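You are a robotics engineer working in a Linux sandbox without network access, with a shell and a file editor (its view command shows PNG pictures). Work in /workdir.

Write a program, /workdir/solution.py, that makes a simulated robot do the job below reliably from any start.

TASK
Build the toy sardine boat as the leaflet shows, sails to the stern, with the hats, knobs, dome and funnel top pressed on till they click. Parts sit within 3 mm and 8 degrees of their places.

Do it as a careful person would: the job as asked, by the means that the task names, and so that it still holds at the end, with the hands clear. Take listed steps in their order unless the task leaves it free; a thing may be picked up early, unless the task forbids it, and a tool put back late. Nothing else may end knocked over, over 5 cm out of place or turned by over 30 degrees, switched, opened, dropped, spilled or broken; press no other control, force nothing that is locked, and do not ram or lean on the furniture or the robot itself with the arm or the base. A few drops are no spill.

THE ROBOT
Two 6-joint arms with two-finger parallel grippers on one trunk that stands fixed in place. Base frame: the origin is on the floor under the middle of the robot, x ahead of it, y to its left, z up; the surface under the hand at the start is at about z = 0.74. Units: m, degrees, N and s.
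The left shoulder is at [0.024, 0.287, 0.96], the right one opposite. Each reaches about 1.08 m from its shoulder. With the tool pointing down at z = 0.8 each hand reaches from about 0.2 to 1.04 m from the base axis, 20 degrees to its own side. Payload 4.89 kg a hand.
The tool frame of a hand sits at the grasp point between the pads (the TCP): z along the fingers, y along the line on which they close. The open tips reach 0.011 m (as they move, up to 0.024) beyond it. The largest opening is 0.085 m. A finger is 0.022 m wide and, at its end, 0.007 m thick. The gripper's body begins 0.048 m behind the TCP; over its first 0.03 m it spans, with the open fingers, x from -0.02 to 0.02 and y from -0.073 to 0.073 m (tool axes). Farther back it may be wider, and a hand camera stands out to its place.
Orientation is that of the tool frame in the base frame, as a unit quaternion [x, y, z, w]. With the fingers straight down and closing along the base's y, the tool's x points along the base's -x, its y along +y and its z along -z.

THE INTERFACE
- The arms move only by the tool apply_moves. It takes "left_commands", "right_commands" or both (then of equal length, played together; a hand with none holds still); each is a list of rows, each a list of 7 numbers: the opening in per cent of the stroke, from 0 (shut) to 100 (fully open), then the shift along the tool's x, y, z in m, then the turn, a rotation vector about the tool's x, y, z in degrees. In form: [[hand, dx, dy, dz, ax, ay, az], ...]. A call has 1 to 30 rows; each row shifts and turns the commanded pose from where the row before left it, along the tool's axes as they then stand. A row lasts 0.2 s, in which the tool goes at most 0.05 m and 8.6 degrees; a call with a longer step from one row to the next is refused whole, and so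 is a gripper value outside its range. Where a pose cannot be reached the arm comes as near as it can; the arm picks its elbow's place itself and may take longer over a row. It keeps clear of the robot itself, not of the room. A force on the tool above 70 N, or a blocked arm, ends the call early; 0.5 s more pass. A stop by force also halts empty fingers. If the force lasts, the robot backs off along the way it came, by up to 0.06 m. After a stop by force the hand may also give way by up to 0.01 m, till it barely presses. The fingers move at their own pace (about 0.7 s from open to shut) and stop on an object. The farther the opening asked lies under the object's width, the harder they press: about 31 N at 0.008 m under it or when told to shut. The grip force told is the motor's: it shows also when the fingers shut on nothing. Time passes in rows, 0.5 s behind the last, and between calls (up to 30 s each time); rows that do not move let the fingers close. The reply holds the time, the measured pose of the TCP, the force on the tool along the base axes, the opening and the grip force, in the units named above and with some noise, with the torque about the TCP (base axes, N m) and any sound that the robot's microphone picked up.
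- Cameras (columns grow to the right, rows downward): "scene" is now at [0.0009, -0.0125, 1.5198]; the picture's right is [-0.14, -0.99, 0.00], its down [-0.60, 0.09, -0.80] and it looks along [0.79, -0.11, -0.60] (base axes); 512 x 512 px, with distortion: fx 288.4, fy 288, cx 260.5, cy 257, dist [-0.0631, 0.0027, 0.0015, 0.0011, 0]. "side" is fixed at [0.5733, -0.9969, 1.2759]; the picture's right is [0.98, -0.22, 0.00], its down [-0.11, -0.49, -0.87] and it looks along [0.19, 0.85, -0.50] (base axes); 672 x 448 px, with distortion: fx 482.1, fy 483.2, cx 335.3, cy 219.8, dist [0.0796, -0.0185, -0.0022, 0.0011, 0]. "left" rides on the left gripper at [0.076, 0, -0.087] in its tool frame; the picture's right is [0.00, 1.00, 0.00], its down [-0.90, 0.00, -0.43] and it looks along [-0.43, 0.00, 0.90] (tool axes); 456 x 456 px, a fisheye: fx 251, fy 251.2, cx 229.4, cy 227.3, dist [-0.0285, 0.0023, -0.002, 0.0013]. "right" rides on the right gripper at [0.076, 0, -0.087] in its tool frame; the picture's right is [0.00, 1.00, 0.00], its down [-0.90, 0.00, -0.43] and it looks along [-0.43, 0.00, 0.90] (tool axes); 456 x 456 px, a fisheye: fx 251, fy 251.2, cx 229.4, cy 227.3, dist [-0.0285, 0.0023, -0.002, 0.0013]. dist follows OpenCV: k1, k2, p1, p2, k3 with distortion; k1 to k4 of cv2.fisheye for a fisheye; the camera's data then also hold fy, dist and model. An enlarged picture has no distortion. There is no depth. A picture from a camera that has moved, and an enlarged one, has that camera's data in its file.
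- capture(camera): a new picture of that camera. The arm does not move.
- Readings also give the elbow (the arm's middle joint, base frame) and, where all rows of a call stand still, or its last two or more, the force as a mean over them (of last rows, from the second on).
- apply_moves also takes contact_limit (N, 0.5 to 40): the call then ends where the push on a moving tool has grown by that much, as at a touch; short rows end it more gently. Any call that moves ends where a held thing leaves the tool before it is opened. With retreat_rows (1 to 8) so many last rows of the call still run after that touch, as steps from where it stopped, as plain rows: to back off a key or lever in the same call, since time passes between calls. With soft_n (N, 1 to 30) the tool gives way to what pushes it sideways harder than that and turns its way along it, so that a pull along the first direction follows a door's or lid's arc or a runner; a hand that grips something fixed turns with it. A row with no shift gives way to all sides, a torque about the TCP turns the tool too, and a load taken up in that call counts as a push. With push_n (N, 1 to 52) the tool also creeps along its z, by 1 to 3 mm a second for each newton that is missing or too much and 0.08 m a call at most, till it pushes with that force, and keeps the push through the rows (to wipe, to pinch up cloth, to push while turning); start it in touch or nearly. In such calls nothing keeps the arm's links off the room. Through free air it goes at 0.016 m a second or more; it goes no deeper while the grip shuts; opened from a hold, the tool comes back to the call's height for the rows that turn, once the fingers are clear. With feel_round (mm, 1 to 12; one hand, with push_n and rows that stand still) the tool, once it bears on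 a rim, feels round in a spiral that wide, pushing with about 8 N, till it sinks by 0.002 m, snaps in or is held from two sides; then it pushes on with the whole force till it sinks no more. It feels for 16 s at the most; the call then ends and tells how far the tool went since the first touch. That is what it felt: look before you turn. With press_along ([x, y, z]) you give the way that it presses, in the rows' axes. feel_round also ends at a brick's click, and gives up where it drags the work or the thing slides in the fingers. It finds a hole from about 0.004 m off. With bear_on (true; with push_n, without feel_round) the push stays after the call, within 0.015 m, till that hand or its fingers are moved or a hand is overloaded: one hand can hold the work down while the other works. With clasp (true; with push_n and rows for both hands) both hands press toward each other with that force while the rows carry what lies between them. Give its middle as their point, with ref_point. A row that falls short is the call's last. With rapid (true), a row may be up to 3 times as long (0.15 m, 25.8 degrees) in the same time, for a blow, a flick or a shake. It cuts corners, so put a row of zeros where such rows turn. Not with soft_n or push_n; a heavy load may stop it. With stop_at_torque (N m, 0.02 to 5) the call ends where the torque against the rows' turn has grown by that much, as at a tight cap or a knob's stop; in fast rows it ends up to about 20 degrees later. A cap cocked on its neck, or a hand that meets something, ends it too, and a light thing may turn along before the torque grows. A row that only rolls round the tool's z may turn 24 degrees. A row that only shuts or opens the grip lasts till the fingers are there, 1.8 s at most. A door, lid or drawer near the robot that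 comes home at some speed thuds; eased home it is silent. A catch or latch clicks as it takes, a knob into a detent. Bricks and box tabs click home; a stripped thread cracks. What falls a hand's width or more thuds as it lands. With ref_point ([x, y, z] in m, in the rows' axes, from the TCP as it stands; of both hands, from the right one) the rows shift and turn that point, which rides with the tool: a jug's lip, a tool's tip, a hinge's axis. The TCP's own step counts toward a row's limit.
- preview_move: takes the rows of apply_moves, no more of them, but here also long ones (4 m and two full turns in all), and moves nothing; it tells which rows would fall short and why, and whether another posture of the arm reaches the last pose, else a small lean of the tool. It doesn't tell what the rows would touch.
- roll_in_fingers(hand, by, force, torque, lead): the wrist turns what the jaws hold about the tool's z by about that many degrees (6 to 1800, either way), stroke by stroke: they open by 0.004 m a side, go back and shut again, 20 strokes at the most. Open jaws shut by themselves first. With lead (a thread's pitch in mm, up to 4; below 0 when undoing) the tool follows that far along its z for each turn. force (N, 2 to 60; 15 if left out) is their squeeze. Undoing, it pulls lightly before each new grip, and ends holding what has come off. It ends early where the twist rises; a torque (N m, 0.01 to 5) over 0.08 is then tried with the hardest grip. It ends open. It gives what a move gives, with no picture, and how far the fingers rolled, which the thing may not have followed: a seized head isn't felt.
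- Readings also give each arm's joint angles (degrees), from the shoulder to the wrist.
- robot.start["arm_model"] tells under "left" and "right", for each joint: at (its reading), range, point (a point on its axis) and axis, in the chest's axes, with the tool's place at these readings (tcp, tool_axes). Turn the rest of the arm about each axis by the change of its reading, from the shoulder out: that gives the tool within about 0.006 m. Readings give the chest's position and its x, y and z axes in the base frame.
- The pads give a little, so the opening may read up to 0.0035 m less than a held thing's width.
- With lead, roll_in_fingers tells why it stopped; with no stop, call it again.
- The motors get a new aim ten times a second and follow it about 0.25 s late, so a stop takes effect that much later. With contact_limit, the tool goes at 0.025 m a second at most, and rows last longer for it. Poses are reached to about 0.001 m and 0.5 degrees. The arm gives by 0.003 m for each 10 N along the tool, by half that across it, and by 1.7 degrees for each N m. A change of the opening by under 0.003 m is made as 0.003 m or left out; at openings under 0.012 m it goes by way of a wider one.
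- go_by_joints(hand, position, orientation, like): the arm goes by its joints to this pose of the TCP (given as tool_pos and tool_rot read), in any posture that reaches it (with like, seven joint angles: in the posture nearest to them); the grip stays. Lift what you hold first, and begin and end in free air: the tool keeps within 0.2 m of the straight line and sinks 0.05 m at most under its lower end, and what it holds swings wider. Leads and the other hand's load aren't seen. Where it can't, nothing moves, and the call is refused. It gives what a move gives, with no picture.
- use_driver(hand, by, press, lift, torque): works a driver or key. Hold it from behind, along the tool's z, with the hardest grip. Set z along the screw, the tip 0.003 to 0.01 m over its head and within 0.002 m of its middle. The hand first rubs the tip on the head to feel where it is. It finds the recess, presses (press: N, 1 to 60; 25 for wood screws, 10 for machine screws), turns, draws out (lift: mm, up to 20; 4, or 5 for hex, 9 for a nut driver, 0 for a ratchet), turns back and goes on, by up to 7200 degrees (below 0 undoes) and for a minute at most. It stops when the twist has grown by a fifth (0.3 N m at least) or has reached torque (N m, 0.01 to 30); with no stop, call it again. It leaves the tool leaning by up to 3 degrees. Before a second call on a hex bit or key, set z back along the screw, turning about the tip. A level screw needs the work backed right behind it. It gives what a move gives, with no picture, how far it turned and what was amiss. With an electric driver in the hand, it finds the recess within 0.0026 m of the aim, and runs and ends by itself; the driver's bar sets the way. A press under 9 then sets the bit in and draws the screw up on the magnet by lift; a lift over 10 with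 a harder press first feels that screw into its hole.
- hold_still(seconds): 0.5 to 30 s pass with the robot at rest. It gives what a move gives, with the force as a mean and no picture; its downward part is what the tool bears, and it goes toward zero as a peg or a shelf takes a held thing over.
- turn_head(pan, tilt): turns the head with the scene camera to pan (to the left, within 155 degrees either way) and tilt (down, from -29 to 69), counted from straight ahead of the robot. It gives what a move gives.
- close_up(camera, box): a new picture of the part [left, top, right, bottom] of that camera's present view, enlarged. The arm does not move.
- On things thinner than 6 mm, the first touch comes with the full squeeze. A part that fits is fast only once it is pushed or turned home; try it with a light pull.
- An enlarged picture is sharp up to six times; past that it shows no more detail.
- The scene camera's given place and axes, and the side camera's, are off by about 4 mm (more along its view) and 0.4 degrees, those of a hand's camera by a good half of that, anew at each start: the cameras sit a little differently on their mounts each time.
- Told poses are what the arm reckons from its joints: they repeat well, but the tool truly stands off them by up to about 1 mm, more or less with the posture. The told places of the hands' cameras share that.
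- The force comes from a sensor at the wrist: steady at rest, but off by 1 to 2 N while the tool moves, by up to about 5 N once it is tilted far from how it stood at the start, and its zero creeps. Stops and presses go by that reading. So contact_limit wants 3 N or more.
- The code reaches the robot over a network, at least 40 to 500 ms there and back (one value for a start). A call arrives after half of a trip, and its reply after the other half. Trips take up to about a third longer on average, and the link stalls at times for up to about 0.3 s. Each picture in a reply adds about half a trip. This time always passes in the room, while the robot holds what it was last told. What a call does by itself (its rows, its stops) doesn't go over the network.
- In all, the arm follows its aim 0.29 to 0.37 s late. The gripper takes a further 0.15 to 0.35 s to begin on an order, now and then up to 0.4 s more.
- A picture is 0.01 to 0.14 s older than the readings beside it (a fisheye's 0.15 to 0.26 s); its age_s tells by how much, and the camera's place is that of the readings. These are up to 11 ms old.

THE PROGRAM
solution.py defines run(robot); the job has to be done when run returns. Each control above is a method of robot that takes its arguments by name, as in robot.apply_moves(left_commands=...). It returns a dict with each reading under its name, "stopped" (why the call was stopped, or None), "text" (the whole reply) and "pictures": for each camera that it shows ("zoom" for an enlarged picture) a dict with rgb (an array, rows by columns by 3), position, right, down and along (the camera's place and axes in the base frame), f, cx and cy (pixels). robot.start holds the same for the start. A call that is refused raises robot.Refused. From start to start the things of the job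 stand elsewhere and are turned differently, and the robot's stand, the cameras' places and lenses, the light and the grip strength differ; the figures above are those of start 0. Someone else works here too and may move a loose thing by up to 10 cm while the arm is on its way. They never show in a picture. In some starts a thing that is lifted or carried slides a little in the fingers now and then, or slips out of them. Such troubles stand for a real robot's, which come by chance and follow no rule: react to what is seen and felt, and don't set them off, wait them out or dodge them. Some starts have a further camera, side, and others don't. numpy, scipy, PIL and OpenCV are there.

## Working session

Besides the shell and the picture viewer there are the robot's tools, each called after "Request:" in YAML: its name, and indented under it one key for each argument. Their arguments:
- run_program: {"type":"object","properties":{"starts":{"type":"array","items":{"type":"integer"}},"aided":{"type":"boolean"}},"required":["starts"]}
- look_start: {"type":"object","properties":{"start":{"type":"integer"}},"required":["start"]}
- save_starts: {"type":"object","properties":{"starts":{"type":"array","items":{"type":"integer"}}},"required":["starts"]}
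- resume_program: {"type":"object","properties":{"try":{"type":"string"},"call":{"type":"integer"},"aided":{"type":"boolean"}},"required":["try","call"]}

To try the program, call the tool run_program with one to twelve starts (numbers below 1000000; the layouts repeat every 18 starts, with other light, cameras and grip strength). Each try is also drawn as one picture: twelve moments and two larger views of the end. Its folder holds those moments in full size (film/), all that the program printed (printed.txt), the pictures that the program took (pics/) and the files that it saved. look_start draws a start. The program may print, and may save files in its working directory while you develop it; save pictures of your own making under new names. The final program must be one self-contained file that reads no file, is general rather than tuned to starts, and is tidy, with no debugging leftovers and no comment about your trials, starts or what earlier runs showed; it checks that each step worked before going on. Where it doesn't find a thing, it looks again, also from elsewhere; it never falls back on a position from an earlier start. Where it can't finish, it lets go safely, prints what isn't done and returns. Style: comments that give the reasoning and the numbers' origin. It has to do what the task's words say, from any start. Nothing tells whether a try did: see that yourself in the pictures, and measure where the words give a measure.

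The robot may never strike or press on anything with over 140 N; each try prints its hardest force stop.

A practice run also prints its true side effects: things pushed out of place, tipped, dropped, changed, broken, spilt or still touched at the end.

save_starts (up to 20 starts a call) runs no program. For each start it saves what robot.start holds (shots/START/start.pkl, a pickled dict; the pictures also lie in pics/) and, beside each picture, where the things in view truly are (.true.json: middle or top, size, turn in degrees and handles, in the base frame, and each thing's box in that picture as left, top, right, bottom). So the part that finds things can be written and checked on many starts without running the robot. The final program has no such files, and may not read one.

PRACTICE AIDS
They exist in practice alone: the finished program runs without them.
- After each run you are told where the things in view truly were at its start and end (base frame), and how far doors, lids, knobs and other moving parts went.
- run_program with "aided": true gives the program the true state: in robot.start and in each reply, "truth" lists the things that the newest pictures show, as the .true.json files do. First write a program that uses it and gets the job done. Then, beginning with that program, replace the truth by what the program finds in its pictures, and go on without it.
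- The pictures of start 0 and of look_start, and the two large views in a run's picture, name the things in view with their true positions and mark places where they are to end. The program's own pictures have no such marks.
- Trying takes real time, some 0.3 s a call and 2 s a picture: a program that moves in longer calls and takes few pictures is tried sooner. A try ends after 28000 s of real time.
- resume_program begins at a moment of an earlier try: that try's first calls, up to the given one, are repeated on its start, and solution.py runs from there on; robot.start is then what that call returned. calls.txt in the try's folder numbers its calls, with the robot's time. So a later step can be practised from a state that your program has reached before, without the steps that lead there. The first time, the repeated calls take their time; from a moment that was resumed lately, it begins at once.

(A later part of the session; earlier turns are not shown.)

```bash
cd /workdir && cat src/a_geom.py src/b_kit.py
```

```text
import collections
import copy
import functools
import heapq
import itertools

import cv2
import numpy as np
from scipy import linalg, ndimage
from scipy.spatial import ConvexHull
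from scipy.spatial.transform import Rotation

MM = 0.001
UP = np.array([0.0, 0.0, 1.0])


# ---------------------------------------------------------------------------
# Poses (4 x 4 matrices) and cameras
# ---------------------------------------------------------------------------

def pose(p=(0, 0, 0), R=None):
    T = np.eye(4)
    T[:3, 3] = p
    if R is not None:
        T[:3, :3] = R
    return T


def turn(axis, degrees):
    return Rotation.from_euler(axis, degrees, degrees=True).as_matrix()


def level(x, y, z, yaw=0.0):
    return pose((x, y, z), turn('z', yaw))


def inverse(T):
    return pose(-T[:3, :3].T @ T[:3, 3], T[:3, :3].T)


def apply(T, P):
    return np.asarray(P) @ T[:3, :3].T + T[:3, 3]


def shifted(T, d):
    return pose(T[:3, 3] + d, T[:3, :3])


def raised(T, height):
    return shifted(T, height * UP)


def nudged(T, d, about=None):
    """T shifted by d[:3] and turned by the rotation vector d[3:] (outer axes, about its origin or `about`)."""
    R = cv2.Rodrigues(np.array(d[3:], float))[0]
    about = T[:3, 3] if about is None else about
    return pose(about + R @ (T[:3, 3] - about) + d[:3], R @ T[:3, :3])


def gap(A, B):
    """The nudge that takes A to B."""
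    return np.r_[B[:3, 3] - A[:3, 3], Rotation.from_matrix(B[:3, :3] @ A[:3, :3].T).as_rotvec()]


def straight(A, B, step, degrees=7.0):
    """The poses on the straight way from A to B, at most `step` and `degrees` apart."""
    d = gap(A, B)
    n = int(max(norm(d[:3]) / step, np.degrees(norm(d[3:])) / degrees)) + 1
    return [nudged(A, d * (i + 1) / n) for i in range(n)]


def norm(v):
    return np.linalg.norm(v, axis=-1)


def unit(v):
    return v / (norm(v)[..., None] + 1e-12)


def wrap(degrees, period=360.0):
    return (degrees + period / 2) % period - period / 2


def yaw_of(T):
    return np.degrees(np.arctan2(T[1, 0], T[0, 0]))


def tilt_of(T):
    return np.degrees(np.arccos(np.clip(T[2, 2], -1, 1)))


class Picture:
    """A picture with its lens and the pose T of its camera (x right, y down, z along the view)."""

    def __init__(self, data, correction=None):
        self.rgb = data['rgb']
        self.size = np.array(self.rgb.shape[1::-1])
        self.f = np.array([data['f'], data.get('fy', data['f'])])
        self.centre = np.array([data['cx'], data['cy']])
        self.lens, self.k = data.get('model'), data.get('dist')
        axes = np.column_stack([data['right'], data['down'], data['along']])
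        self.told = pose(data['position'], Rotation.from_matrix(axes).as_matrix())
        self.T = self.told if correction is None else self.told @ correction
        self.screens = []  # (thing, pose) of whatever may stand in the way
        self.lab, self.directions = None, {}

    def bend(self, angle):
        k, a2 = self.k, angle * angle
        return 1 + a2 * (k[0] + a2 * (k[1] + a2 * (k[2] + a2 * k[3])))

    def distort(self, q):
        k, u, v = self.k, q[..., 0], q[..., 1]
        r2 = u * u + v * v
        g = 1 + r2 * (k[0] + r2 * (k[1] + r2 * k[4]))
        return np.stack([u * g + 2 * k[2] * u * v + k[3] * (r2 + 2 * u * u),
                         v * g + k[2] * (r2 + 2 * v * v) + 2 * k[3] * u * v], -1)

    def pixels(self, C):
        """Pixels of points given in the camera's frame."""
        if self.lens == 'fisheye':
            r = norm(C[..., :2]) + 1e-12
            angle = np.arctan2(r, C[..., 2])
            q = C[..., :2] * (angle * self.bend(angle) / r)[..., None]
        else:
            q = C[..., :2] / np.maximum(C[..., 2:], 1e-4)
            if self.lens == 'radial':
                q = self.distort(np.clip(q, -1.6, 1.6))
        return self.centre + self.f * q

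    def project(self, P):
        return self.pixels(apply(inverse(self.T), P))

    def rays(self, uv):
        seen = (np.asarray(uv, float) - self.centre) / self.f
        q = seen
        if self.lens == 'fisheye':
            r = norm(seen) + 1e-12
            angle = r
            for _ in range(8):
                angle = r / self.bend(angle)
            q = seen * (np.tan(np.minimum(angle, 1.5)) / r)[..., None]
        elif self.lens == 'radial':
            for _ in range(12):
                q = q + seen - self.distort(q)
        return unit(np.concatenate([q, np.ones_like(q[..., :1])], -1)) @ self.T[:3, :3].T

    def on_level(self, uv, z):
        d = self.rays(uv)
        return self.T[:3, 3] + d * ((z - self.T[2, 3]) / np.minimum(d[..., 2:], -1e-3))

    def inside(self, uv, margin=0):
        return np.all((uv >= margin) & (uv <= self.size - 1 - margin), axis=-1)

    def scale(self, P):
        """Pixels per metre at the point P."""
        return self.f[0] / norm(P - self.T[:3, 3])


def sample(image, uv):
    """Bilinear samples of an image at an (n, m, 2) array of pixels."""
    return cv2.remap(image, uv.astype(np.float32), None, cv2.INTER_LINEAR, borderMode=cv2.BORDER_REPLICATE)


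# ---------------------------------------------------------------------------
# Shapes: convex solids with the edges that show in a picture
# ---------------------------------------------------------------------------

class Shape:
    """A thing's shape, built from measures in mm and kept in m.

    An edge sample is a point, its tangent, the normals of the two faces that
    meet there, whether they meet in a visible crease, and its paint.
    """

    def __init__(self, spacing=1.0):
        self.spacing = spacing
        self.edges = np.zeros((0, 14))
        self.solids = []

    def add(self, P, tangent, n1, n2, crease, painted):
        columns = [np.broadcast_to(v, P.shape) for v in (P * MM, tangent, n1, n2)]
        flags = np.broadcast_to([crease, painted], (len(P), 2))
        self.edges = np.vstack([self.edges, np.hstack(columns + [flags])])

    def line(self, a, b, n1=UP, n2=UP, crease=True, painted=True):
        a, b = np.array(a, float), np.array(b, float)
        n = max(1, round(norm(b - a) / self.spacing + 0.13))
        self.add(a + np.outer((np.arange(n) + 0.5) / n, b - a), unit(b - a), n1, n2, crease, painted)
        return self

    def solid(self, corners, painted=True):
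        hull = ConvexHull(np.array(corners, float) * MM)
        planes = np.unique(np.round(hull.equations, 6), axis=0)
        self.solids.append((hull.points[hull.vertices], planes, painted))
        return hull

    def convex(self, corners, painted=True, creases=True):
        hull = self.solid(corners, painted)
        normals, ridges = hull.equations[:, :3], {}
        for i, around in enumerate(hull.neighbors):
            for j in around[around > i]:
                if normals[i] @ normals[j] < 0.9999:
                    ridges[tuple(np.intersect1d(hull.simplices[i], hull.simplices[j]))] = i, j
        for (a, b), (i, j) in sorted(ridges.items()):
            self.line(hull.points[a] / MM, hull.points[b] / MM, normals[i], normals[j],
                      creases and normals[i] @ normals[j] < 0.8, painted)
        return self

    def box(self, length, width, bottom, top, at=(0, 0), painted=True):
        return self.convex([(at[0] + i * length / 2, at[1] + j * width / 2, z)
                            for i in (-1, 1) for j in (-1, 1) for z in (bottom, top)], painted)

    def circle(self, radius, z, at=(0, 0), n1=(0, 1), n2=(0, 1), crease=True, painted=True):
        """A level circle; the normals of its faces are given as (outward, upward)."""
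        n = max(16, 4 * round(1.6 * radius / self.spacing + 0.13))
        a = np.arange(n) * 2 * np.pi / n
        out = np.column_stack([np.cos(a), np.sin(a), 0 * a])
        self.add(radius * out + (at[0], at[1], z), np.cross(UP, out),
                 n1[0] * out + n1[1] * UP, n2[0] * out + n2[1] * UP, crease, painted)
        return self

    def rectangle(self, length, width, z, at=(0, 0)):
        ring = [(at[0] + i * length / 2, at[1] + j * width / 2, z) for i, j in ((-1, -1), (1, -1), (1, 1), (-1, 1))]
        for a, b in zip(ring, ring[1:] + ring[:1]):
            self.line(a, b)
        return self

    def lathe(self, profile, at=(0, 0), painted=True):
        """A convex turned piece from its (radius, height) profile, bottom to top."""
        profile = np.array(profile, float)
        steps = np.diff(profile, axis=0)
        faces = [np.array([0, -1.0]), *unit(steps[:, ::-1] * (1, -1)), np.array([0, 1.0])]
        for (r, z), n1, n2 in zip(profile, faces, faces[1:]):
            self.circle(r, z, at, n1, n2, n1 @ n2 < 0.6, painted)

        def around(count, phase=0.0):
            a = (np.arange(count) + phase) * 2 * np.pi / count
            return np.column_stack([np.cos(a), np.sin(a), 0 * a])

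        out, before, after = around(32), around(32, -0.5), around(32, 0.5)
        for start, step, face in zip(profile, steps, faces[1:]):
            n = max(1, round(norm(step) / self.spacing + 0.13))
            for r, z in start + np.outer((np.arange(n) + 0.5) / n, step):
                self.add(r * out + (at[0], at[1], z), unit(step[0] * out + step[1] * UP),
                         face[0] * before + face[1] * UP, face[0] * after + face[1] * UP, False, painted)
        self.solid(np.vstack([r * around(16) + (at[0], at[1], z) for r, z in profile]), painted)
        return self

    def carrying(self, riders):
        """This shape with others on it; riders are (shape, pose in this frame, whether its edges can be trusted)."""
        whole = copy.copy(self)
        for shape, T, trusted in riders:
            whole.solids = whole.solids + [(apply(T, P), planes @ inverse(T), False) for P, planes, _ in shape.solids]
            if trusted:
                E = shape.edges[::2]
                turned = (E[:, 3:12].reshape(-1, 3) @ T[:3, :3].T).reshape(-1, 9)
                whole.edges = np.vstack([whole.edges, np.hstack([apply(T, E[:, :3]), turned, E[:, 12:]])])
        return whole

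    def corners(self):
        return np.vstack([corners for corners, _, _ in self.solids])

    def hides(self, P, eye, grown):
        """Which of the points this shape, grown by that much, hides from the eye (all in its own frame)."""
        hidden = np.zeros(len(P), bool)
        sight = unit(P - eye)
        for corners, planes, _ in self.solids:
            middle = corners.mean(axis=0)
            if norm(np.cross(sight, middle - eye)).min(initial=1) > norm(corners - middle).max() + 2 * abs(grown):
                continue
            height = P @ planes[:, :3].T + planes[:, 3] - grown
            rise = (eye - P) @ planes[:, :3].T
            t = -height / np.where(np.abs(rise) < 1e-12, 1e-12, rise)
            enter = np.where(rise < 0, t, 0).max(axis=1)
            leave = np.where(rise >= 0, t, 1).min(axis=1)
            hidden |= np.maximum(enter, 0) < np.minimum(leave, 1)
        return hidden

    def shown(self, eye):
        """The indices of the edge samples seen from the eye, and which of them lie on an outline."""
        E = self.edges
        view = eye - E[:, :3]
        front1, front2 = np.sum(E[:, 6:9] * view, 1) > 0, np.sum(E[:, 9:12] * view, 1) > 0
        index = np.flatnonzero((front1 != front2) | (front1 & front2 & (E[:, 12] > 0)))
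        index = index[~self.hides(E[index, :3], eye, -0.15 * MM)]
        return index, (front1 != front2)[index]


# ---------------------------------------------------------------------------
# The kit. Measures are in mm, taken from close-ups of the parts. A part's
# frame lies in the middle of its underside; the hull's lies on the deck, with
# x to the bow and y to port.
# ---------------------------------------------------------------------------

TABLE = 0.74
DECK = TABLE + 42 * MM
PLATE = 12 * MM  # thickness of the holders in which the sails stand


def hull_shape():
    shape = Shape(2.0)
    port = [(-200, 46), (-185, 56), (-140, 62), (50, 62), (100, 56), (140, 43), (175, 23), (200, 3)]
    outline = np.array([(x, -y, 0) for x, y in port] + [(x, y, 0) for x, y in port[::-1]], float)
    # The deck's near edge is wood on wood beside painted stripes, so it counts only as an outline.
    for a, b in zip(outline, np.roll(outline, -1, axis=0)):
        shape.line(a, b, UP, unit(np.cross(unit(b - a), UP) - 0.3 * UP), crease=False)
    shape.solid(np.vstack([outline, outline * (0.9, 0.75, 1) - 42 * UP]))
    for x in (-178, 100):
        shape.box(24.4, 14.4, 0, 20, (x, 0))
    for side in (-1, 1):
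        shape.lathe([(14.7, 0), (14.7, 7.5)], (-134, 33 * side))
        shape.lathe([(2.85, 0), (2.85, 11), (2.2, 12)], (96, 38 * side))
    for x, top in ((-79, 88), (-41, 65)):
        shape.lathe([(3.9, 0), (3.9, top - 1.2), (3, top)], (x, 0))
    for x in (11.5, 48.5):
        shape.rectangle(34.2, 54.2, 7, (x, 0))  # where the tray's walls begin to slope into a cell
    return shape.box(74.2, 57.2, 0, 7, (30, 0)).lathe([(5.85, 0), (5.85, 12.8), (4.9, 14)], (150, 0))


def block_shape():
    # Its edges are rounded: they show only as outlines, like those of a 0.8 mm bevel.
    corners = [signs * (np.array([15, 25, 9.55]) - 0.8 * (1 - face)) + 9.55 * UP
               for face in np.eye(3) for signs in itertools.product((-1, 1), repeat=3)]
    return Shape(1.5).convex(corners, creases=False).rectangle(25, 45, 19.2)


def slab_shape(length, width, height):
    shape = Shape(1.5).box(length, width, 0, height)
    return shape.circle(4.35, height, (-19, 0)).circle(4.35, height, (19, 0))


def figure_shape():
    shape = Shape().lathe([(11, 0), (11, 21.7), (6, 29)])
    shape.lathe([(6, 29), (8.8, 33), (9.2, 38), (8, 42)], painted=False)
    return shape.lathe([(3, 42), (3, 48), (2.3, 49)], painted=False)


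def sail_shape(mast, boom, peak):
    shape = Shape(2.0).box(16, 6, 0, 24, painted=False).lathe([(6, 24), (5, mast)], painted=False)
    shape.lathe([(3, mast), (3, mast + 6), (2.2, mast + 7)], painted=False)
    shape.box(boom - 5, 3, 47, 52, (-(boom + 5) / 2, 0), painted=False)
    cloth = ((-4.5, 52), (-boom, 52), (-peak, mast - 25), (-4.5, mast - 8))
    return shape.convex([(x, y, z) for x, z in cloth for y in (-1, 1)])


def leaflet_shape():
    # An A3 board that leans back by 30 degrees; cut into strips, so that its height is known along the slope.
    shape, slope = Shape(6.0), np.array([0.5, 0, 0.866])
    ring = [(0, y, 0) + s * slope for y, s in ((-210, 0), (210, 0), (210, 300), (-210, 300))]
    for a, b in zip(ring, ring[1:] + ring[:1]):
        shape.line(a, b)
    for low in range(0, 300, 30):
        shape.solid([(x, y, 0) + s * slope for x in (0, 8) for y in (-210, 210) for s in (low, low + 30)])
    return shape


HULL, LEAFLET = hull_shape(), leaflet_shape()
HOLDER = Shape(2.0).box(80, 60, 0, 12).box(24.4, 14.4, 12, 32)
CABIN, WHEELHOUSE, ROOF = slab_shape(72, 54, 24), slab_shape(64, 48, 22), slab_shape(76, 56, 8)
FUNNEL = Shape().lathe([(12, 0), (12, 26)]).circle(5.4, 26)
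FUNNEL_TOP = Shape().lathe([(12.5, 0), (12.5, 10.2), (7, 11.3)])
DOME = Shape().lathe([(10, 0), (10, 11), (9.5, 15), (7.1, 19), (0.8, 22)])
BLOCK = block_shape()
BUOY = Shape().lathe([(17, 0), (17, 8)]).circle(8.1, 8)
LAMP = Shape().lathe([(8, 0), (8, 14.7), (4, 18.8)])
FIGURE = figure_shape()
HAT = Shape().lathe([(13, 0), (13, 1.3)]).lathe([(8.8, 1.3), (8.8, 9), (5.5, 11.3)])
KNOB = Shape().lathe([(7.5, 0), (7.5, 7.7), (7.1, 9.9), (3.4, 13.8)])
MIZZEN, MAIN = sail_shape(130, 55, 33), sail_shape(180, 105, 63)


class Thing:
    """A thing on the table, with its pose T once it has been found."""

    def __init__(self, name, shape, paint, period=0):
        self.name, self.shape, self.paint = name, shape, paint
        self.period = period  # the turn after which it looks the same; 0 if it is round
        self.T = None
        self.slack = 0.7 * MM  # how far its outline may lie from where it is thought to be


BARE_TABLE = Thing('table', Shape(), None)
BARE_TABLE.T = np.eye(4)

# A way to hold a part: the tool's heading in the part's frame, the width between the pads, the height
# of their lowest corner, their offset along the heading, and by how much the part is tilted when let go.
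Grip = collections.namedtuple('Grip', 'cost heading width low offset tilt', defaults=(0, 0))
# Where a part can go: at `seat` in the frame of its host, sliding down by `depth` to get there.
Place = collections.namedtuple('Place', 'host seat depth')


class Part(Thing):
    def __init__(self, name, shape, paint, host, seat, depth, grips, period=0, clicks=False):
        super().__init__(name, shape, paint, period)
        self.place = Place(host, pose(np.array(seat) * MM), depth * MM)
        self.grips, self.clicks = grips, clicks
        self.holder = Thing(name + "'s holder", HOLDER, 'wood', 180) if shape in (MIZZEN, MAIN) else None
        self.placed = False


def kit(hull):
    """The parts in the order of the leaflet's steps 2 to 12."""
    def across(length, width, *heights):
        return [Grip(k + abs(offset) / 10, heading, span, z, offset) for k, z in enumerate(heights)
                for heading, span, other in ((0, width, length), (90, length, width))
                for offset in (0, 11 - other / 2)]

    def around(width, *heights):
        return [Grip(k, 0, width, z) for k, z in enumerate(heights)]

    def by_masthead(mast):
        # The cloth starts 8 mm under the masthead; the pads can go lower only if they lie along it.
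        return [Grip(0, 180, 10, mast - 25)] + [Grip(1, h, 10, mast - 6.5) for h in range(0, 360, 15)]

    def block(name, x):
        # The fingers have room only at a block's ends, so the hand can hardly lean to reach farther.
        # But a block still fits its shallow cell when tilted by 11 degrees, which gains 45 mm of reach.
        tilted = [Grip(abs(tilt) / 3, 0, 50, 10, 0, tilt) for tilt in (-11, -6, 6, 11)]
        return Part(name, BLOCK, 'teal', hull, (x, 0, 0), 7, across(30, 50, 9.5) + tilted, 180)

    def figure(name, paint, y):
        return Part(name, FIGURE, paint, hull, (-134, y, 0), 7, around(22, 10, 14))

    skipper, deckhand = figure('skipper', 'blue', -33), figure('deckhand', 'yellow', 33)
    mizzen = Part('mizzen sail', MIZZEN, 'beige', hull, (-178, 0, 0), 20, by_masthead(130), 360)
    main = Part('main sail', MAIN, 'rust', hull, (100, 0, 0), 20, by_masthead(180), 360)
    return [
        Part('cabin', CABIN, 'white', hull, (-60, 0, 0), 88, across(72, 54, 8), 180),
        Part('wheelhouse', WHEELHOUSE, 'sky', hull, (-60, 0, 24), 64, across(64, 48, 6), 180),
        Part('roof', ROOF, 'red', hull, (-60, 0, 46), 42, across(76, 56, 1.5), 180),
        Part('funnel', FUNNEL, 'yellow', hull, (-79, 0, 54), 34, around(24, 10, 17)),
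        Part('radar dome', DOME, 'white', hull, (-41, 0, 54), 11, around(20, 3, 6), clicks=True),
        Part('funnel top', FUNNEL_TOP, 'black', hull, (-79, 0, 80), 8, around(25, 2), clicks=True),
        block('aft sardine block', 11.5),
        block('fore sardine block', 48.5),
        Part('lifebuoy', BUOY, 'orange', hull, (150, 0, 0), 14, around(34, 1.5)),
        Part('green lamp', LAMP, 'green', hull, (96, -38, 0), 12, around(16, 4, 8)),
        Part('red lamp', LAMP, 'red', hull, (96, 38, 0), 12, around(16, 4, 8)),
        skipper,
        deckhand,
        Part('white hat', HAT, 'white', skipper, (0, 0, 42), 7, around(17.6, 2.5), clicks=True),
        Part('red hat', HAT, 'red', deckhand, (0, 0, 42), 7, around(17.6, 2.5), clicks=True),
        mizzen,
        main,
        Part('blue knob', KNOB, 'blue', mizzen, (0, 0, 130), 7, around(15, 1.5), clicks=True),
        Part('gold knob', KNOB, 'gold', main, (0, 0, 180), 7, around(15, 1.5), clicks=True),
    ]
```

```bash
cd /workdir && cat src/c_reach.py src/d_fit.py src/e_find.py
```

```text
# ---------------------------------------------------------------------------
# Reach and room
# ---------------------------------------------------------------------------

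# Link lengths and the left arm's base, from robot.start["arm_model"]; the right arm is its mirror image.
UPPER_ARM, FOREARM, SIDE_STEP, WRIST, HAND = 0.425, 0.392, 0.134, 0.100, 0.242
ARM_BASE = np.array([0.06, 0.42, 0.96])
MIRROR = {'left': np.array([1.0, 1.0, 1.0]), 'right': np.array([1.0, -1.0, 1.0])}
# The joints' ranges, narrowed: a stretched elbow or a flat wrist is singular, and the arm stalls there.
JOINT_LOW, JOINT_HIGH = np.array([-120, -60, 18, -55, 20, -168]), np.array([120, 100, 155, 260, 160, 168])
STROKE = 85.0  # mm
# The lower half of a ball with the links' radius of 40 mm, as points about 15 mm apart.
BOWL = 40 * MM * np.array([turn('z', 360 * k / count) @ turn('y', dip) @ (1, 0, 0)
                           for dip, count in ((0, 16), (25, 14), (48, 11), (70, 6), (90, 1)) for k in range(count)])


def aim(p, heading, pitch=0.0):
    """The tool at p, leaning by `pitch` from straight down toward `heading`, its jaws closing level."""
    return pose(p, turn('z', heading) @ turn('y', -pitch) @ np.diag([-1.0, 1.0, -1.0]))


def joints(side, T, leeway=0):
    """The six joint angles for a tool pose (elbow up, wrist down), or None if it is out of reach."""
    x, z = T[:3, 0] * MIRROR[side], T[:3, 2] * MIRROR[side]
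    wrist = T[:3, 3] * MIRROR[side] - HAND * z - ARM_BASE
    swing = np.arctan2(wrist[1], wrist[0]) + np.arcsin(SIDE_STEP / max(np.hypot(*wrist[:2]), SIDE_STEP))
    out, across = np.array([np.cos(swing), np.sin(swing), 0]), np.array([-np.sin(swing), np.cos(swing), 0])
    link = unit(np.cross(z, across))
    far, high = (wrist - WRIST * link) @ out, wrist[2] - WRIST * link[2]
    cosine = (far ** 2 + high ** 2 - UPPER_ARM ** 2 - FOREARM ** 2) / (2 * UPPER_ARM * FOREARM)
    elbow = np.arccos(np.clip(cosine, -1, 1))
    shoulder = np.arctan2(far, high) - np.arctan2(FOREARM * np.sin(elbow), UPPER_ARM + FOREARM * np.cos(elbow))
    q = np.degrees([-swing, shoulder, elbow, shoulder + elbow + np.arctan2(link[2], link @ out),
                    np.pi / 2 + np.arcsin(z @ across), np.arctan2(np.cross(link, x) @ z, -link @ x)])
    return q if np.all((q > JOINT_LOW - leeway) & (q < JOINT_HIGH + leeway)) else None


def posture(side, q):
    """The tool pose for these joint angles, and points on the underside of the forearm and the wrist."""
    swing, shoulder, elbow, tip, lean, roll = np.radians(q) * (-1, 1, 1, 1, 1, 1)
    out, across = np.array([np.cos(swing), np.sin(swing), 0]), np.array([-np.sin(swing), np.cos(swing), 0])
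    joint = ARM_BASE + UPPER_ARM * (np.sin(shoulder) * out + np.cos(shoulder) * UP)
    end = joint + FOREARM * (np.sin(shoulder + elbow) * out + np.cos(shoulder + elbow) * UP)
    link = np.cos(tip - shoulder - elbow) * out + np.sin(tip - shoulder - elbow) * UP
    inner = end - SIDE_STEP * across
    wrist = inner + WRIST * link
    z = np.sin(lean) * np.cross(across, link) - np.cos(lean) * across
    x = np.sin(roll) * np.cross(z, link) - np.cos(roll) * link
    x, z = x * MIRROR[side], z * MIRROR[side]
    # The housings stand out past the joints by up to 20 mm more than the links' radius.
    axis = np.vstack([np.linspace(joint, end, 20)[5:], np.linspace(end + 0.02 * across, inner, 9),
                      np.linspace(inner - 0.015 * link, wrist + 0.01 * link, 8)])
    T = pose(wrist * MIRROR[side] + HAND * z, np.column_stack([x, np.cross(z, x), z]))
    return T, (axis[:, None] * MIRROR[side] + BOWL).reshape(-1, 3)


def tip_reach(opening):
    """How far the fingertips reach beyond the TCP (mm): they swing on 57.5 mm links, and reach 11 mm when open."""
    return np.sqrt(57.5 ** 2 - (opening / 2 - 5.6) ** 2) - 33


def skin(corners, spacing):
    """Points over the faces of a six-sided solid, given its corners as a 2 x 2 x 2 array in mm."""
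    P = np.array(corners, float).reshape(2, 2, 2, 3)
    for axis in range(3):
        a, b = np.take(P, 0, axis), np.take(P, 1, axis)
        P = np.linspace(a, b, int(norm(b - a).max() / spacing) + 2, axis=axis)
    inner = np.zeros(P.shape[:3], bool)
    inner[1:-1, 1:-1, 1:-1] = True
    return P[~inner] * MM


def finger_solids(opening):
    """The corners of the pads, their backs and the links of both fingers (mm, tool frame)."""
    tip, y = tip_reach(opening), opening / 2
    # Each: half its width along x, and its (y, z) outline, as the other hand's camera shows them.
    pieces = [(11, [(y, tip), (y + 6.6, tip), (y, tip - 37.5), (y + 6.6, tip - 37.5)]),
              (8, [(y + 6.6, tip - 5.5), (y + 13.5, tip - 5.5), (y + 6.6, tip - 42), (y + 13.5, tip - 42)]),
              (14, [(y + 1, tip - 38), (y + 17, tip - 38), (y + 1, tip - 50), (y + 32, tip - 44)]),
              (19.5, [(y + 1, tip - 50), (y + 14, tip - 44), (6, -84), (20, -84)]),
              (14, [(y + 18, tip - 50), (y + 33, tip - 44), (40, -96), (68, -68 - 0.27 * opening)])]
    return [[(i * half, side * y, z) for i in (-1, 1) for y, z in outline]
            for half, outline in pieces for side in (-1, 1)]


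PALM = [(x, y * (1 if z > -60 else 2), z) for x in (-15, 15) for y in (-22, 22) for z in (-48, -82)]


@functools.cache
def hand_points(opening):
    """The hand's surface as two point sets: the fingertips and the rest."""
    solids = finger_solids(opening)
    blocks = [((-19, 19), (-44, 44), (-100, -82)), ((-54, -30), (-16, 16), (-120, -82)),
              ((66, 100), (-14, 14), (-115, -82)), ((38, 66), (-6, 6), (-125, -103))]
    angle = np.linspace(0, 2 * np.pi, 36, endpoint=False)
    barrel = [(39 * np.cos(a), 39 * np.sin(a), z) for a in angle for z in range(-100, -300, -7)]
    rest = [skin(corners, 6) for corners in solids[4:] + [PALM] + [list(itertools.product(*b)) for b in blocks]]
    return np.vstack([skin(corners, 3) for corners in solids[:4]]), np.vstack(rest + [np.array(barrel) * MM])


class Relief:
    """The height of everything on the table over a 1 mm grid, widened by several margins.

    What clears it at one pose also clears it all the way straight up from there.
    """

    CORNER, CELLS = np.array([0.3, -1.0]), (1100, 2000)
    MARGINS = (1, 2, 4, 8, 16)  # mm

    def __init__(self, things):
        solids = [apply(thing.T, corners) for thing in things for corners, _, _ in thing.shape.solids]
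        self.outlines = [(cv2.convexHull(np.round((P[:, 1::-1] - self.CORNER[::-1]) / MM * 16).astype(np.int32)),
                          P[:, 2].max()) for P in sorted(solids, key=lambda P: P[:, 2].max())]
        self.maps = {}

    def clears(self, P, margin, headroom=None):
        if margin not in self.maps:
            self.maps[margin] = heights = np.full(self.CELLS, TABLE, np.float32)
            for outline, top in self.outlines:
                cv2.fillConvexPoly(heights, outline, top, shift=4)
                cv2.polylines(heights, [outline], True, top, 2 * margin - 1, shift=4)
        cell = np.clip(np.round((P[:, :2] - self.CORNER) / MM).astype(int), 0, np.array(self.CELLS) - 1)
        headroom = margin if headroom is None else headroom
        return bool(np.all(P[:, 2] >= self.maps[margin][cell[:, 0], cell[:, 1]] + headroom * MM))

    def room(self, side, T, opening, leeway=0):
        """The widest margin (mm) that the arm keeps at this pose; 0 if it touches or cannot reach.

        The fingertips, whose place is known best, need half of it sideways and 1 mm below.
        """
        q = joints(side, T, leeway)
        if q is None:
            return 0
        arm, (tips, rest) = posture(side, q)[1], (apply(T, P) for P in hand_points(round(opening)))
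        kept = 0
        for narrow, margin in zip(self.MARGINS, self.MARGINS[1:]):
            if not (self.clears(arm, max(margin, 8)) and self.clears(tips, narrow, 1) and self.clears(rest, margin)):
                break
            kept = margin
        return kept


def grip_pose(heading, pitch, width, low, offset=0.0, touch=False):
    """The tool's pose in a part's frame, with the pads' lowest corner `low` mm above the part's underside.

    The more the tool leans, the nearer the part's axis passes to that corner, so that it enters the
    pads within about 2 mm above it. `offset` moves the pads along the heading. With `touch`, the
    axis passes through the lowest point of the pads, whose corners are rounded by 5 mm.
    """
    side = 1 if pitch >= 0 else -1
    T = aim((0, 0, 0), heading, pitch)
    behind = 11 * (1 - abs(pitch) / 45) if not touch or not pitch else 3
    corner = turn('z', heading) @ (offset - side * behind, 0, low)
    return shifted(T, (corner - T[:3, :3] @ (side * 11, 0, tip_reach(width))) * MM)


# ---------------------------------------------------------------------------
# Fitting a shape to a picture's edges
# ---------------------------------------------------------------------------

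def colours(picture):
    """The picture in Lab, with the colour channels weighted up: shadows change them less than lightness."""
    if picture.lab is None:
        picture.lab = cv2.cvtColor(picture.rgb.astype(np.float32) / 255, cv2.COLOR_RGB2Lab) * np.float32([1, 1.3, 1.3])
    return picture.lab


def unhidden(picture, thing, P):
    """Which of the points lie in the picture, and behind nothing that is known to stand in the way."""
    local = apply(inverse(picture.T), P)
    seen = (local[:, 2] > 0.02) & picture.inside(picture.pixels(local), 3)
    P = P + 1.5 * MM * unit(picture.T[:3, 3] - P)  # so that what a thing stands on does not hide its foot
    for other, T in picture.screens:
        if other is not thing and seen.any():
            back = inverse(T)
            seen[seen] = ~other.shape.hides(apply(back, P[seen]), apply(back, picture.T[:3, 3]), other.slack)
    return seen


def edges_seen(picture, thing, T):
    """The thing's edge samples in view: their points in its own frame, their pixels and their normals."""
    index, _ = thing.shape.shown(apply(inverse(T), picture.T[:3, 3]))
    E = thing.shape.edges[index]
    E = E[unhidden(picture, thing, apply(T, E[:, :3]))]
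    uv = picture.project(apply(T, E[:, :3]))
    along = unit(picture.project(apply(T, E[:, :3] + 0.1 * MM * E[:, 3:6])) - uv)
    return E[:, :3], uv, along[:, ::-1] * (-1, 1)


def nearest_edges(smooth, uv, normals, reach):
    """How far along each normal the likeliest edge lies (px), and how clear it is (0 to 1)."""
    s = np.arange(-int(2 * reach) - 3, int(2 * reach) + 4) / 2
    line = uv[:, None] + s[:, None] * normals[:, None]
    sideways = (normals[:, ::-1] * (1, -1))[:, None]
    profile = sum(sample(smooth, line + k * sideways) for k in (-1.5, 0, 1.5)) / 3
    step, s = norm(profile[:, 2:] - profile[:, :-2]), s[2:-2]
    before, here, after = step[:, :-2], step[:, 1:-1], step[:, 2:]
    merit = np.where((here >= before) & (here > after), np.sqrt(here) * np.exp(-0.5 * (s / (0.6 * reach)) ** 2), 0)
    best = np.arange(len(uv)), merit.argmax(axis=1)
    a, b, c = before[best], here[best], after[best]
    offset = s[best[1]] + np.clip(0.25 * (a - c) / np.minimum(a - 2 * b + c, -1e-6), -0.25, 0.25)
    return offset, np.clip((b - 0.7) / 2.5, 0, 1) * (merit[best] > 0)  # grain makes steps of about 0.7


def refine(pictures, thing, start, spread, axes=np.eye(3), about=None, reach=1.5 * MM, begin=None):
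    """The pose near `start` that lays the thing's edges on the pictures', and the share of them found there.

    `spread` is the doubt about `start`: mm along and degrees round `axes`, turning about `about`.
    The edges are first sought within `reach` of where the pose `begin` (else `start`) puts them.
    """
    about = start[:3, 3] if about is None else about
    basis = np.kron(np.eye(2), axes) * np.r_[np.array(spread[:3]) * MM, np.radians(spread[3:])]

    def moved(d):
        return nudged(start, basis @ d, about)

    d = np.zeros(6)
    if begin is not None:
        change = gap(start, begin)
        change[:3] = apply(begin @ inverse(start), about) - about
        d = np.linalg.solve(basis, change)
    smooth = [cv2.GaussianBlur(colours(picture), (0, 0), 0.9) for picture in pictures]
    for share in (1, 0.7, 0.45, 0.3, 0.2, 0):
        T, terms = moved(d), []
        for picture, image in zip(pictures, smooth):
            P, uv, normals = edges_seen(picture, thing, T)
            if len(P) < 12:
                continue
            scale = picture.scale(apply(T, P.mean(axis=0)))
            width = max(2.0, share * reach * scale)
            offset, clarity = nearest_edges(image, uv, normals, width)
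            slope = np.column_stack([np.sum((picture.project(apply(moved(d + e), P)) - uv) * normals, axis=1)
                                     for e in 1e-3 * np.eye(6)]) / 1e-3
            # Neighbouring samples err alike, so a picture counts as 40 samples, each good to 0.1 mm or 0.4 px.
            weight = min(1, 40 / len(P)) / max(0.1 * MM * scale, 0.4, width / 5) ** 2
            terms.append((normals, slope, offset, clarity, np.full(len(P), weight), np.full(len(P), width / 3.5),
                          np.full(len(P), max(1.0, 0.25 * MM * scale))))
        if not terms:
            return start, 0.0
        normals, slope, offset, clarity, weight, soft, near = (np.concatenate(column) for column in zip(*terms))
        step = np.zeros(6)
        for _ in range(6):
            w = weight * clarity / (1 + ((offset - slope @ step) / soft) ** 2)
            step = np.linalg.solve(slope.T @ (slope * w[:, None]) + np.eye(6), slope.T @ (w * offset) - d)
        d = d + step
        found = np.sqrt(clarity) * (np.abs(offset - slope @ step) < near)
    # A thing that is shifted along its long edges still matches those, so its worst direction counts too.
    matched, sought = (normals.T @ (normals * w[:, None]) for w in (found, np.ones(len(found))))
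    return moved(d), (found.mean() + linalg.eigvalsh(matched, sought + 0.01 * np.eye(2))[0]) / 2


def edge_directions(picture, blur):
    """Per pixel, the direction of the edge as (cos, sin) of twice its angle; near 0 where there is none."""
    if blur not in picture.directions:
        image = cv2.GaussianBlur(colours(picture), (0, 0), blur)
        gx, gy = (cv2.Sobel(image, -1, *order, scale=blur / 8) for order in ((1, 0), (0, 1)))
        xx, yy, xy = (np.sum(a * b, axis=2) for a, b in ((gx, gx), (gy, gy), (gx, gy)))
        level_ = xx + yy + 0.5 * cv2.GaussianBlur(xx + yy, (0, 0), 2 * blur) + 0.5
        picture.directions[blur] = np.dstack([xx - yy, 2 * xy]) / level_[..., None]
    return picture.directions[blur]


def search(picture, thing, poses, reach, step, axes=np.eye(3)[:2], count=3):
    """Slide each pose over a grid along two axes; give the few placings whose edges agree best with the picture."""
    n = int(reach / step)
    grid = np.stack(np.meshgrid(*[np.arange(-n, n + 1) * step] * 2), axis=-1).reshape(-1, 2) @ axes
    blur = float(np.clip(np.round(0.8 * step * picture.scale(poses[0][:3, 3])), 1, 8))
    field, found = edge_directions(picture, blur), []
    for T in poses:
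        P, _, normals = edges_seen(picture, thing, T)
        if len(P) < 12:
            continue
        chosen = np.linspace(0, len(P) - 1, min(len(P), 120)).astype(int)
        (nx, ny), uv = normals[chosen].T, picture.project(apply(T, P[chosen]) + grid[:, None])
        agreement = np.sum(sample(field, uv) * np.column_stack([nx * nx - ny * ny, 2 * nx * ny]), axis=2)
        score = np.mean(agreement * picture.inside(uv), axis=1).reshape(2 * n + 1, -1)
        for i in np.flatnonzero(score == ndimage.maximum_filter(score, 5)):
            found.append((score.flat[i], shifted(T, grid[i])))
    return [T for _, T in sorted(found, key=lambda item: -item[0])[:count]]


def locate(pictures, thing, spread, reach, turns=(0,)):
    """Like refine, from the best of several beginnings within `reach` of the thing's supposed pose."""
    def best(begins, near):
        return max((refine(pictures, thing, thing.T, spread, reach=near, begin=begin) for begin in begins),
                   key=lambda fit: fit[1])

    # The widest picture, which comes last, shows roughly where it is. Edges 1.5 mm apart can
    # be taken for each other in that one, so the closest picture is then searched round that.
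    poses = [thing.T @ level(0, 0, 0, yaw) for yaw in turns]
    T, support = best([thing.T] + search(pictures[-1], thing, poses, reach, reach / 10), 1.5 * MM)
    if len(pictures) > 1:
        T, support = best([T] + search(pictures[0], thing, [T], 2.5 * MM, 0.25 * MM), 0.7 * MM)
    return T, support


# ---------------------------------------------------------------------------
# Finding things by their paint
# ---------------------------------------------------------------------------

def stitched(tiles, correction=None):
    """One picture from enlarged ones that a camera took without moving."""
    f = np.mean([tile['f'] for tile in tiles])
    corners = [(np.array([[0, 0], tile['rgb'].shape[1::-1]]) - (tile['cx'], tile['cy'])) * f / tile['f'] for tile in tiles]
    low, high = np.min(corners, axis=(0, 1)), np.max(corners, axis=(0, 1))
    size = tuple((high - low).astype(int))
    total, weights = 0, 1e-6
    for tile, (corner, _) in zip(tiles, corners):
        warp = np.column_stack([np.eye(2) * f / tile['f'], corner - low])
        inner = ndimage.distance_transform_cdt(np.pad(np.ones(tile['rgb'].shape[:2]), 1))[1:-1, 1:-1]
        weight = cv2.warpAffine(inner.astype(np.float32) ** 2, warp, size)[..., None]
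        total = total + weight * cv2.warpAffine(tile['rgb'], warp, size, flags=cv2.INTER_CUBIC,
                                                borderMode=cv2.BORDER_REPLICATE)
        weights = weights + weight
    rgb = np.where(weights > 0.5, total / weights, np.median(tiles[len(tiles) // 2]['rgb'], axis=(0, 1)))
    return Picture(dict(tiles[0], rgb=np.round(rgb).astype(np.uint8), f=f, fy=f, cx=-low[0], cy=-low[1]), correction)


def silhouette(picture, thing, T):
    """A window of the picture round the thing, and the pixels in it that its paint and all of it cover."""
    outlines = [(picture.project(apply(T, corners)), painted) for corners, _, painted in thing.shape.solids]
    pixels, pad = np.vstack([uv for uv, _ in outlines]), 6 * MM * picture.scale(T[:3, 3]) + 2
    low = np.clip(pixels.min(axis=0) - pad, 0, picture.size - 1).astype(int)
    high = np.clip(pixels.max(axis=0) + pad, low + 1, picture.size).astype(int)
    mask = np.zeros((high - low)[::-1], np.uint8)
    for uv, painted in outlines:
        cv2.fillConvexPoly(mask, cv2.convexHull(np.round((uv - low) * 16).astype(np.int32)), 1 + painted, shift=4)
    return np.s_[low[1]:high[1], low[0]:high[0]], mask == 2, mask > 0


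# Hue, chroma and lightness ranges in Lab, once the picture is balanced so that the table top is grey with L = 73.
PAINTS = {'white': ((-180, 180), (0, 17), (55, 101)), 'black': ((-180, 180), (0, 15), (0, 36)),
          'sky': ((-128, -92), (20, 60), (45, 92)), 'blue': ((-90, -60), (24, 80), (10, 62)),
          'teal': ((165, 235), (14, 50), (20, 80)), 'green': ((130, 165), (20, 80), (15, 80)),
          'red': ((12, 43), (33, 110), (15, 70)), 'orange': ((42, 75), (26, 100), (35, 90)),
          'yellow': ((82, 104), (39, 110), (30, 100)), 'gold': ((78, 104), (30, 90), (25, 90)),
          'wood': ((62, 92), (15, 40), (35, 90))}


def square(middle, half):
    return np.asarray(middle)[:2] + np.array([(-1, -1), (1, -1), (1, 1), (-1, 1)]) * half


def depth_in(outline, P):
    """How far points lie inside a convex outline on the table."""
    sides = ConvexHull(outline).equations
    return -(P[..., :2] @ sides[:, :2].T + sides[:, 2]).max(axis=-1)


class Scan:
    """A picture, searched for things that stand within an outline on the table."""

    def __init__(self, picture, outline):
        self.picture, self.outline = picture, outline
        spans = zip(outline.min(axis=0) - 0.03, outline.max(axis=0) + 0.03)
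        self.grid = np.stack(np.meshgrid(*[np.arange(a, b, 2 * MM) for a, b in spans]), axis=-1)
        self.depth = depth_in(outline, self.grid)
        bare = sample(picture.rgb, self.pixels(TABLE))[picture.inside(self.pixels(TABLE)) & (self.depth > 0)]
        balanced = cv2.GaussianBlur(picture.rgb * 0.7 / np.median(bare, axis=0), (0, 0), 1)
        L, a, b = cv2.split(cv2.cvtColor(np.clip(balanced, 0, 1).astype(np.float32), cv2.COLOR_RGB2Lab))
        self.hue, self.chroma, self.lightness = np.degrees(np.arctan2(b, a)), np.hypot(a, b), L
        self.masks = {}

    def pixels(self, z):
        return self.picture.project(np.dstack([self.grid, np.full(self.grid.shape[:2], z)]))

    def brightness(self):
        """The blue channel, in which the warm table is darkest, over its level in the 150 mm around."""
        blue = cv2.GaussianBlur(np.float32(self.picture.rgb[..., 2]), (0, 0), 1)
        shrink = 1 / (8 * MM * self.picture.scale(np.r_[self.grid.mean(axis=(0, 1)), TABLE]))
        around = ndimage.percentile_filter(cv2.resize(blue, None, None, shrink, shrink, cv2.INTER_AREA), 70, 19)
        return blue / (cv2.resize(around, blue.shape[::-1]) + 1)

    def painted(self, paint):
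        if paint not in self.masks:
            hue, chroma, lightness = PAINTS[paint]
            self.masks[paint] = np.float32(((self.hue - hue[0]) % 360 <= hue[1] - hue[0])
                                           & (self.chroma >= chroma[0]) & (self.chroma <= chroma[1])
                                           & (self.lightness >= lightness[0]) & (self.lightness <= lightness[1]))
            if paint == 'white':
                self.masks[paint] *= np.clip((self.brightness() - 1.09) / 0.08, 0, 1)  # the planks' streaks reach 1.1
        return self.masks[paint]

    def table_top(self):
        """The outline of the grey planks, which a painted frame parts from the floor."""
        uv = self.pixels(TABLE)
        grey = (sample(np.float32((self.chroma < 12) & (self.lightness > 40)), uv) > 0.5) & self.picture.inside(uv)
        patches, _ = ndimage.label(ndimage.binary_opening(ndimage.binary_closing(grey), iterations=3))
        P = self.grid[patches == np.bincount(patches[patches > 0]).argmax()]
        return P[ConvexHull(P).vertices]

    def seeds(self, thing, z, count):
        """The places at height z with the most of the thing's paint on them and the least around."""
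        free = self.painted(thing.paint).copy()
        for other, T in self.picture.screens:
            if other is not thing:
                window, _, covered = silhouette(self.picture, other, T)
                free[window][ndimage.binary_dilation(covered, iterations=3)] = 0
        uv = self.pixels(z)
        plan = sample(free, uv) * self.picture.inside(uv)
        cells = np.ptp(thing.shape.corners()[:, :2], axis=0).min() / (2 * MM)
        merit = ndimage.gaussian_filter(plan, cells / 4) - ndimage.gaussian_filter(plan, cells)
        if not thing.period:  # a round thing makes a spot, not a streak: take off what is lopsided
            xx, yy, xy = (ndimage.gaussian_filter(plan, cells / 3, order) for order in ((0, 2), (2, 0), (1, 1)))
            merit -= (cells / 3) ** 2 * np.hypot(xx - yy, 2 * xy)
        peaks = np.flatnonzero((merit == ndimage.maximum_filter(merit, int(cells))) & (merit > 0.08) & (self.depth > -0.03))
        return self.grid.reshape(-1, 2)[peaks[np.argsort(-merit.flat[peaks])][:count]]

    def likeness(self, thing, T):
        """How well the thing's paint fills its outline at T without spilling over it (0 to 1)."""
        window, inner, covered = silhouette(self.picture, thing, T)
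        paint, outside = self.painted(thing.paint)[window], ndimage.distance_transform_edt(~covered)
        ring = (outside > 2) & (outside < 2 + 4 * MM * self.picture.scale(T[:3, 3]))
        fill, spill = (paint[mask].sum() / max(1, mask.sum()) for mask in (inner, ring))
        return min(1.0, fill / 0.4) * (1 - spill)  # less than half of a block or of the buoy is painted

    def candidates(self, thing, count):
        """Poses at which the thing may stand, each with a score from 0 to 1."""
        corners = np.vstack([corners for corners, _, painted in thing.shape.solids if painted])
        floor = TABLE - corners[:, 2].min()
        size = np.ptp(corners[:, :2], axis=0).max()
        # A step of the turn moves the thing's ends by about as much as a step of the search.
        step = max(1.5 * MM, size / 50)
        yaws = np.arange(0, thing.period, np.degrees(4 * step / size)) if thing.period else [0]
        found = []
        for x, y in self.seeds(thing, floor + np.median(corners[:, 2]), count):
            poses = [level(x, y, floor, yaw) for yaw in yaws]
            for T in search(self.picture, thing, poses, np.clip(0.6 * size, 0.012, 0.13), step, count=2):
                T, support = refine([self.picture], thing, T, (5, 5, 0.01, 0.01, 0.01, 5), reach=1.5 * step)
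                if depth_in(self.outline, T[:3, 3]) > -0.02:
                    found.append((support * self.likeness(thing, T), T))
        return sorted(found, key=lambda item: -item[0])
```

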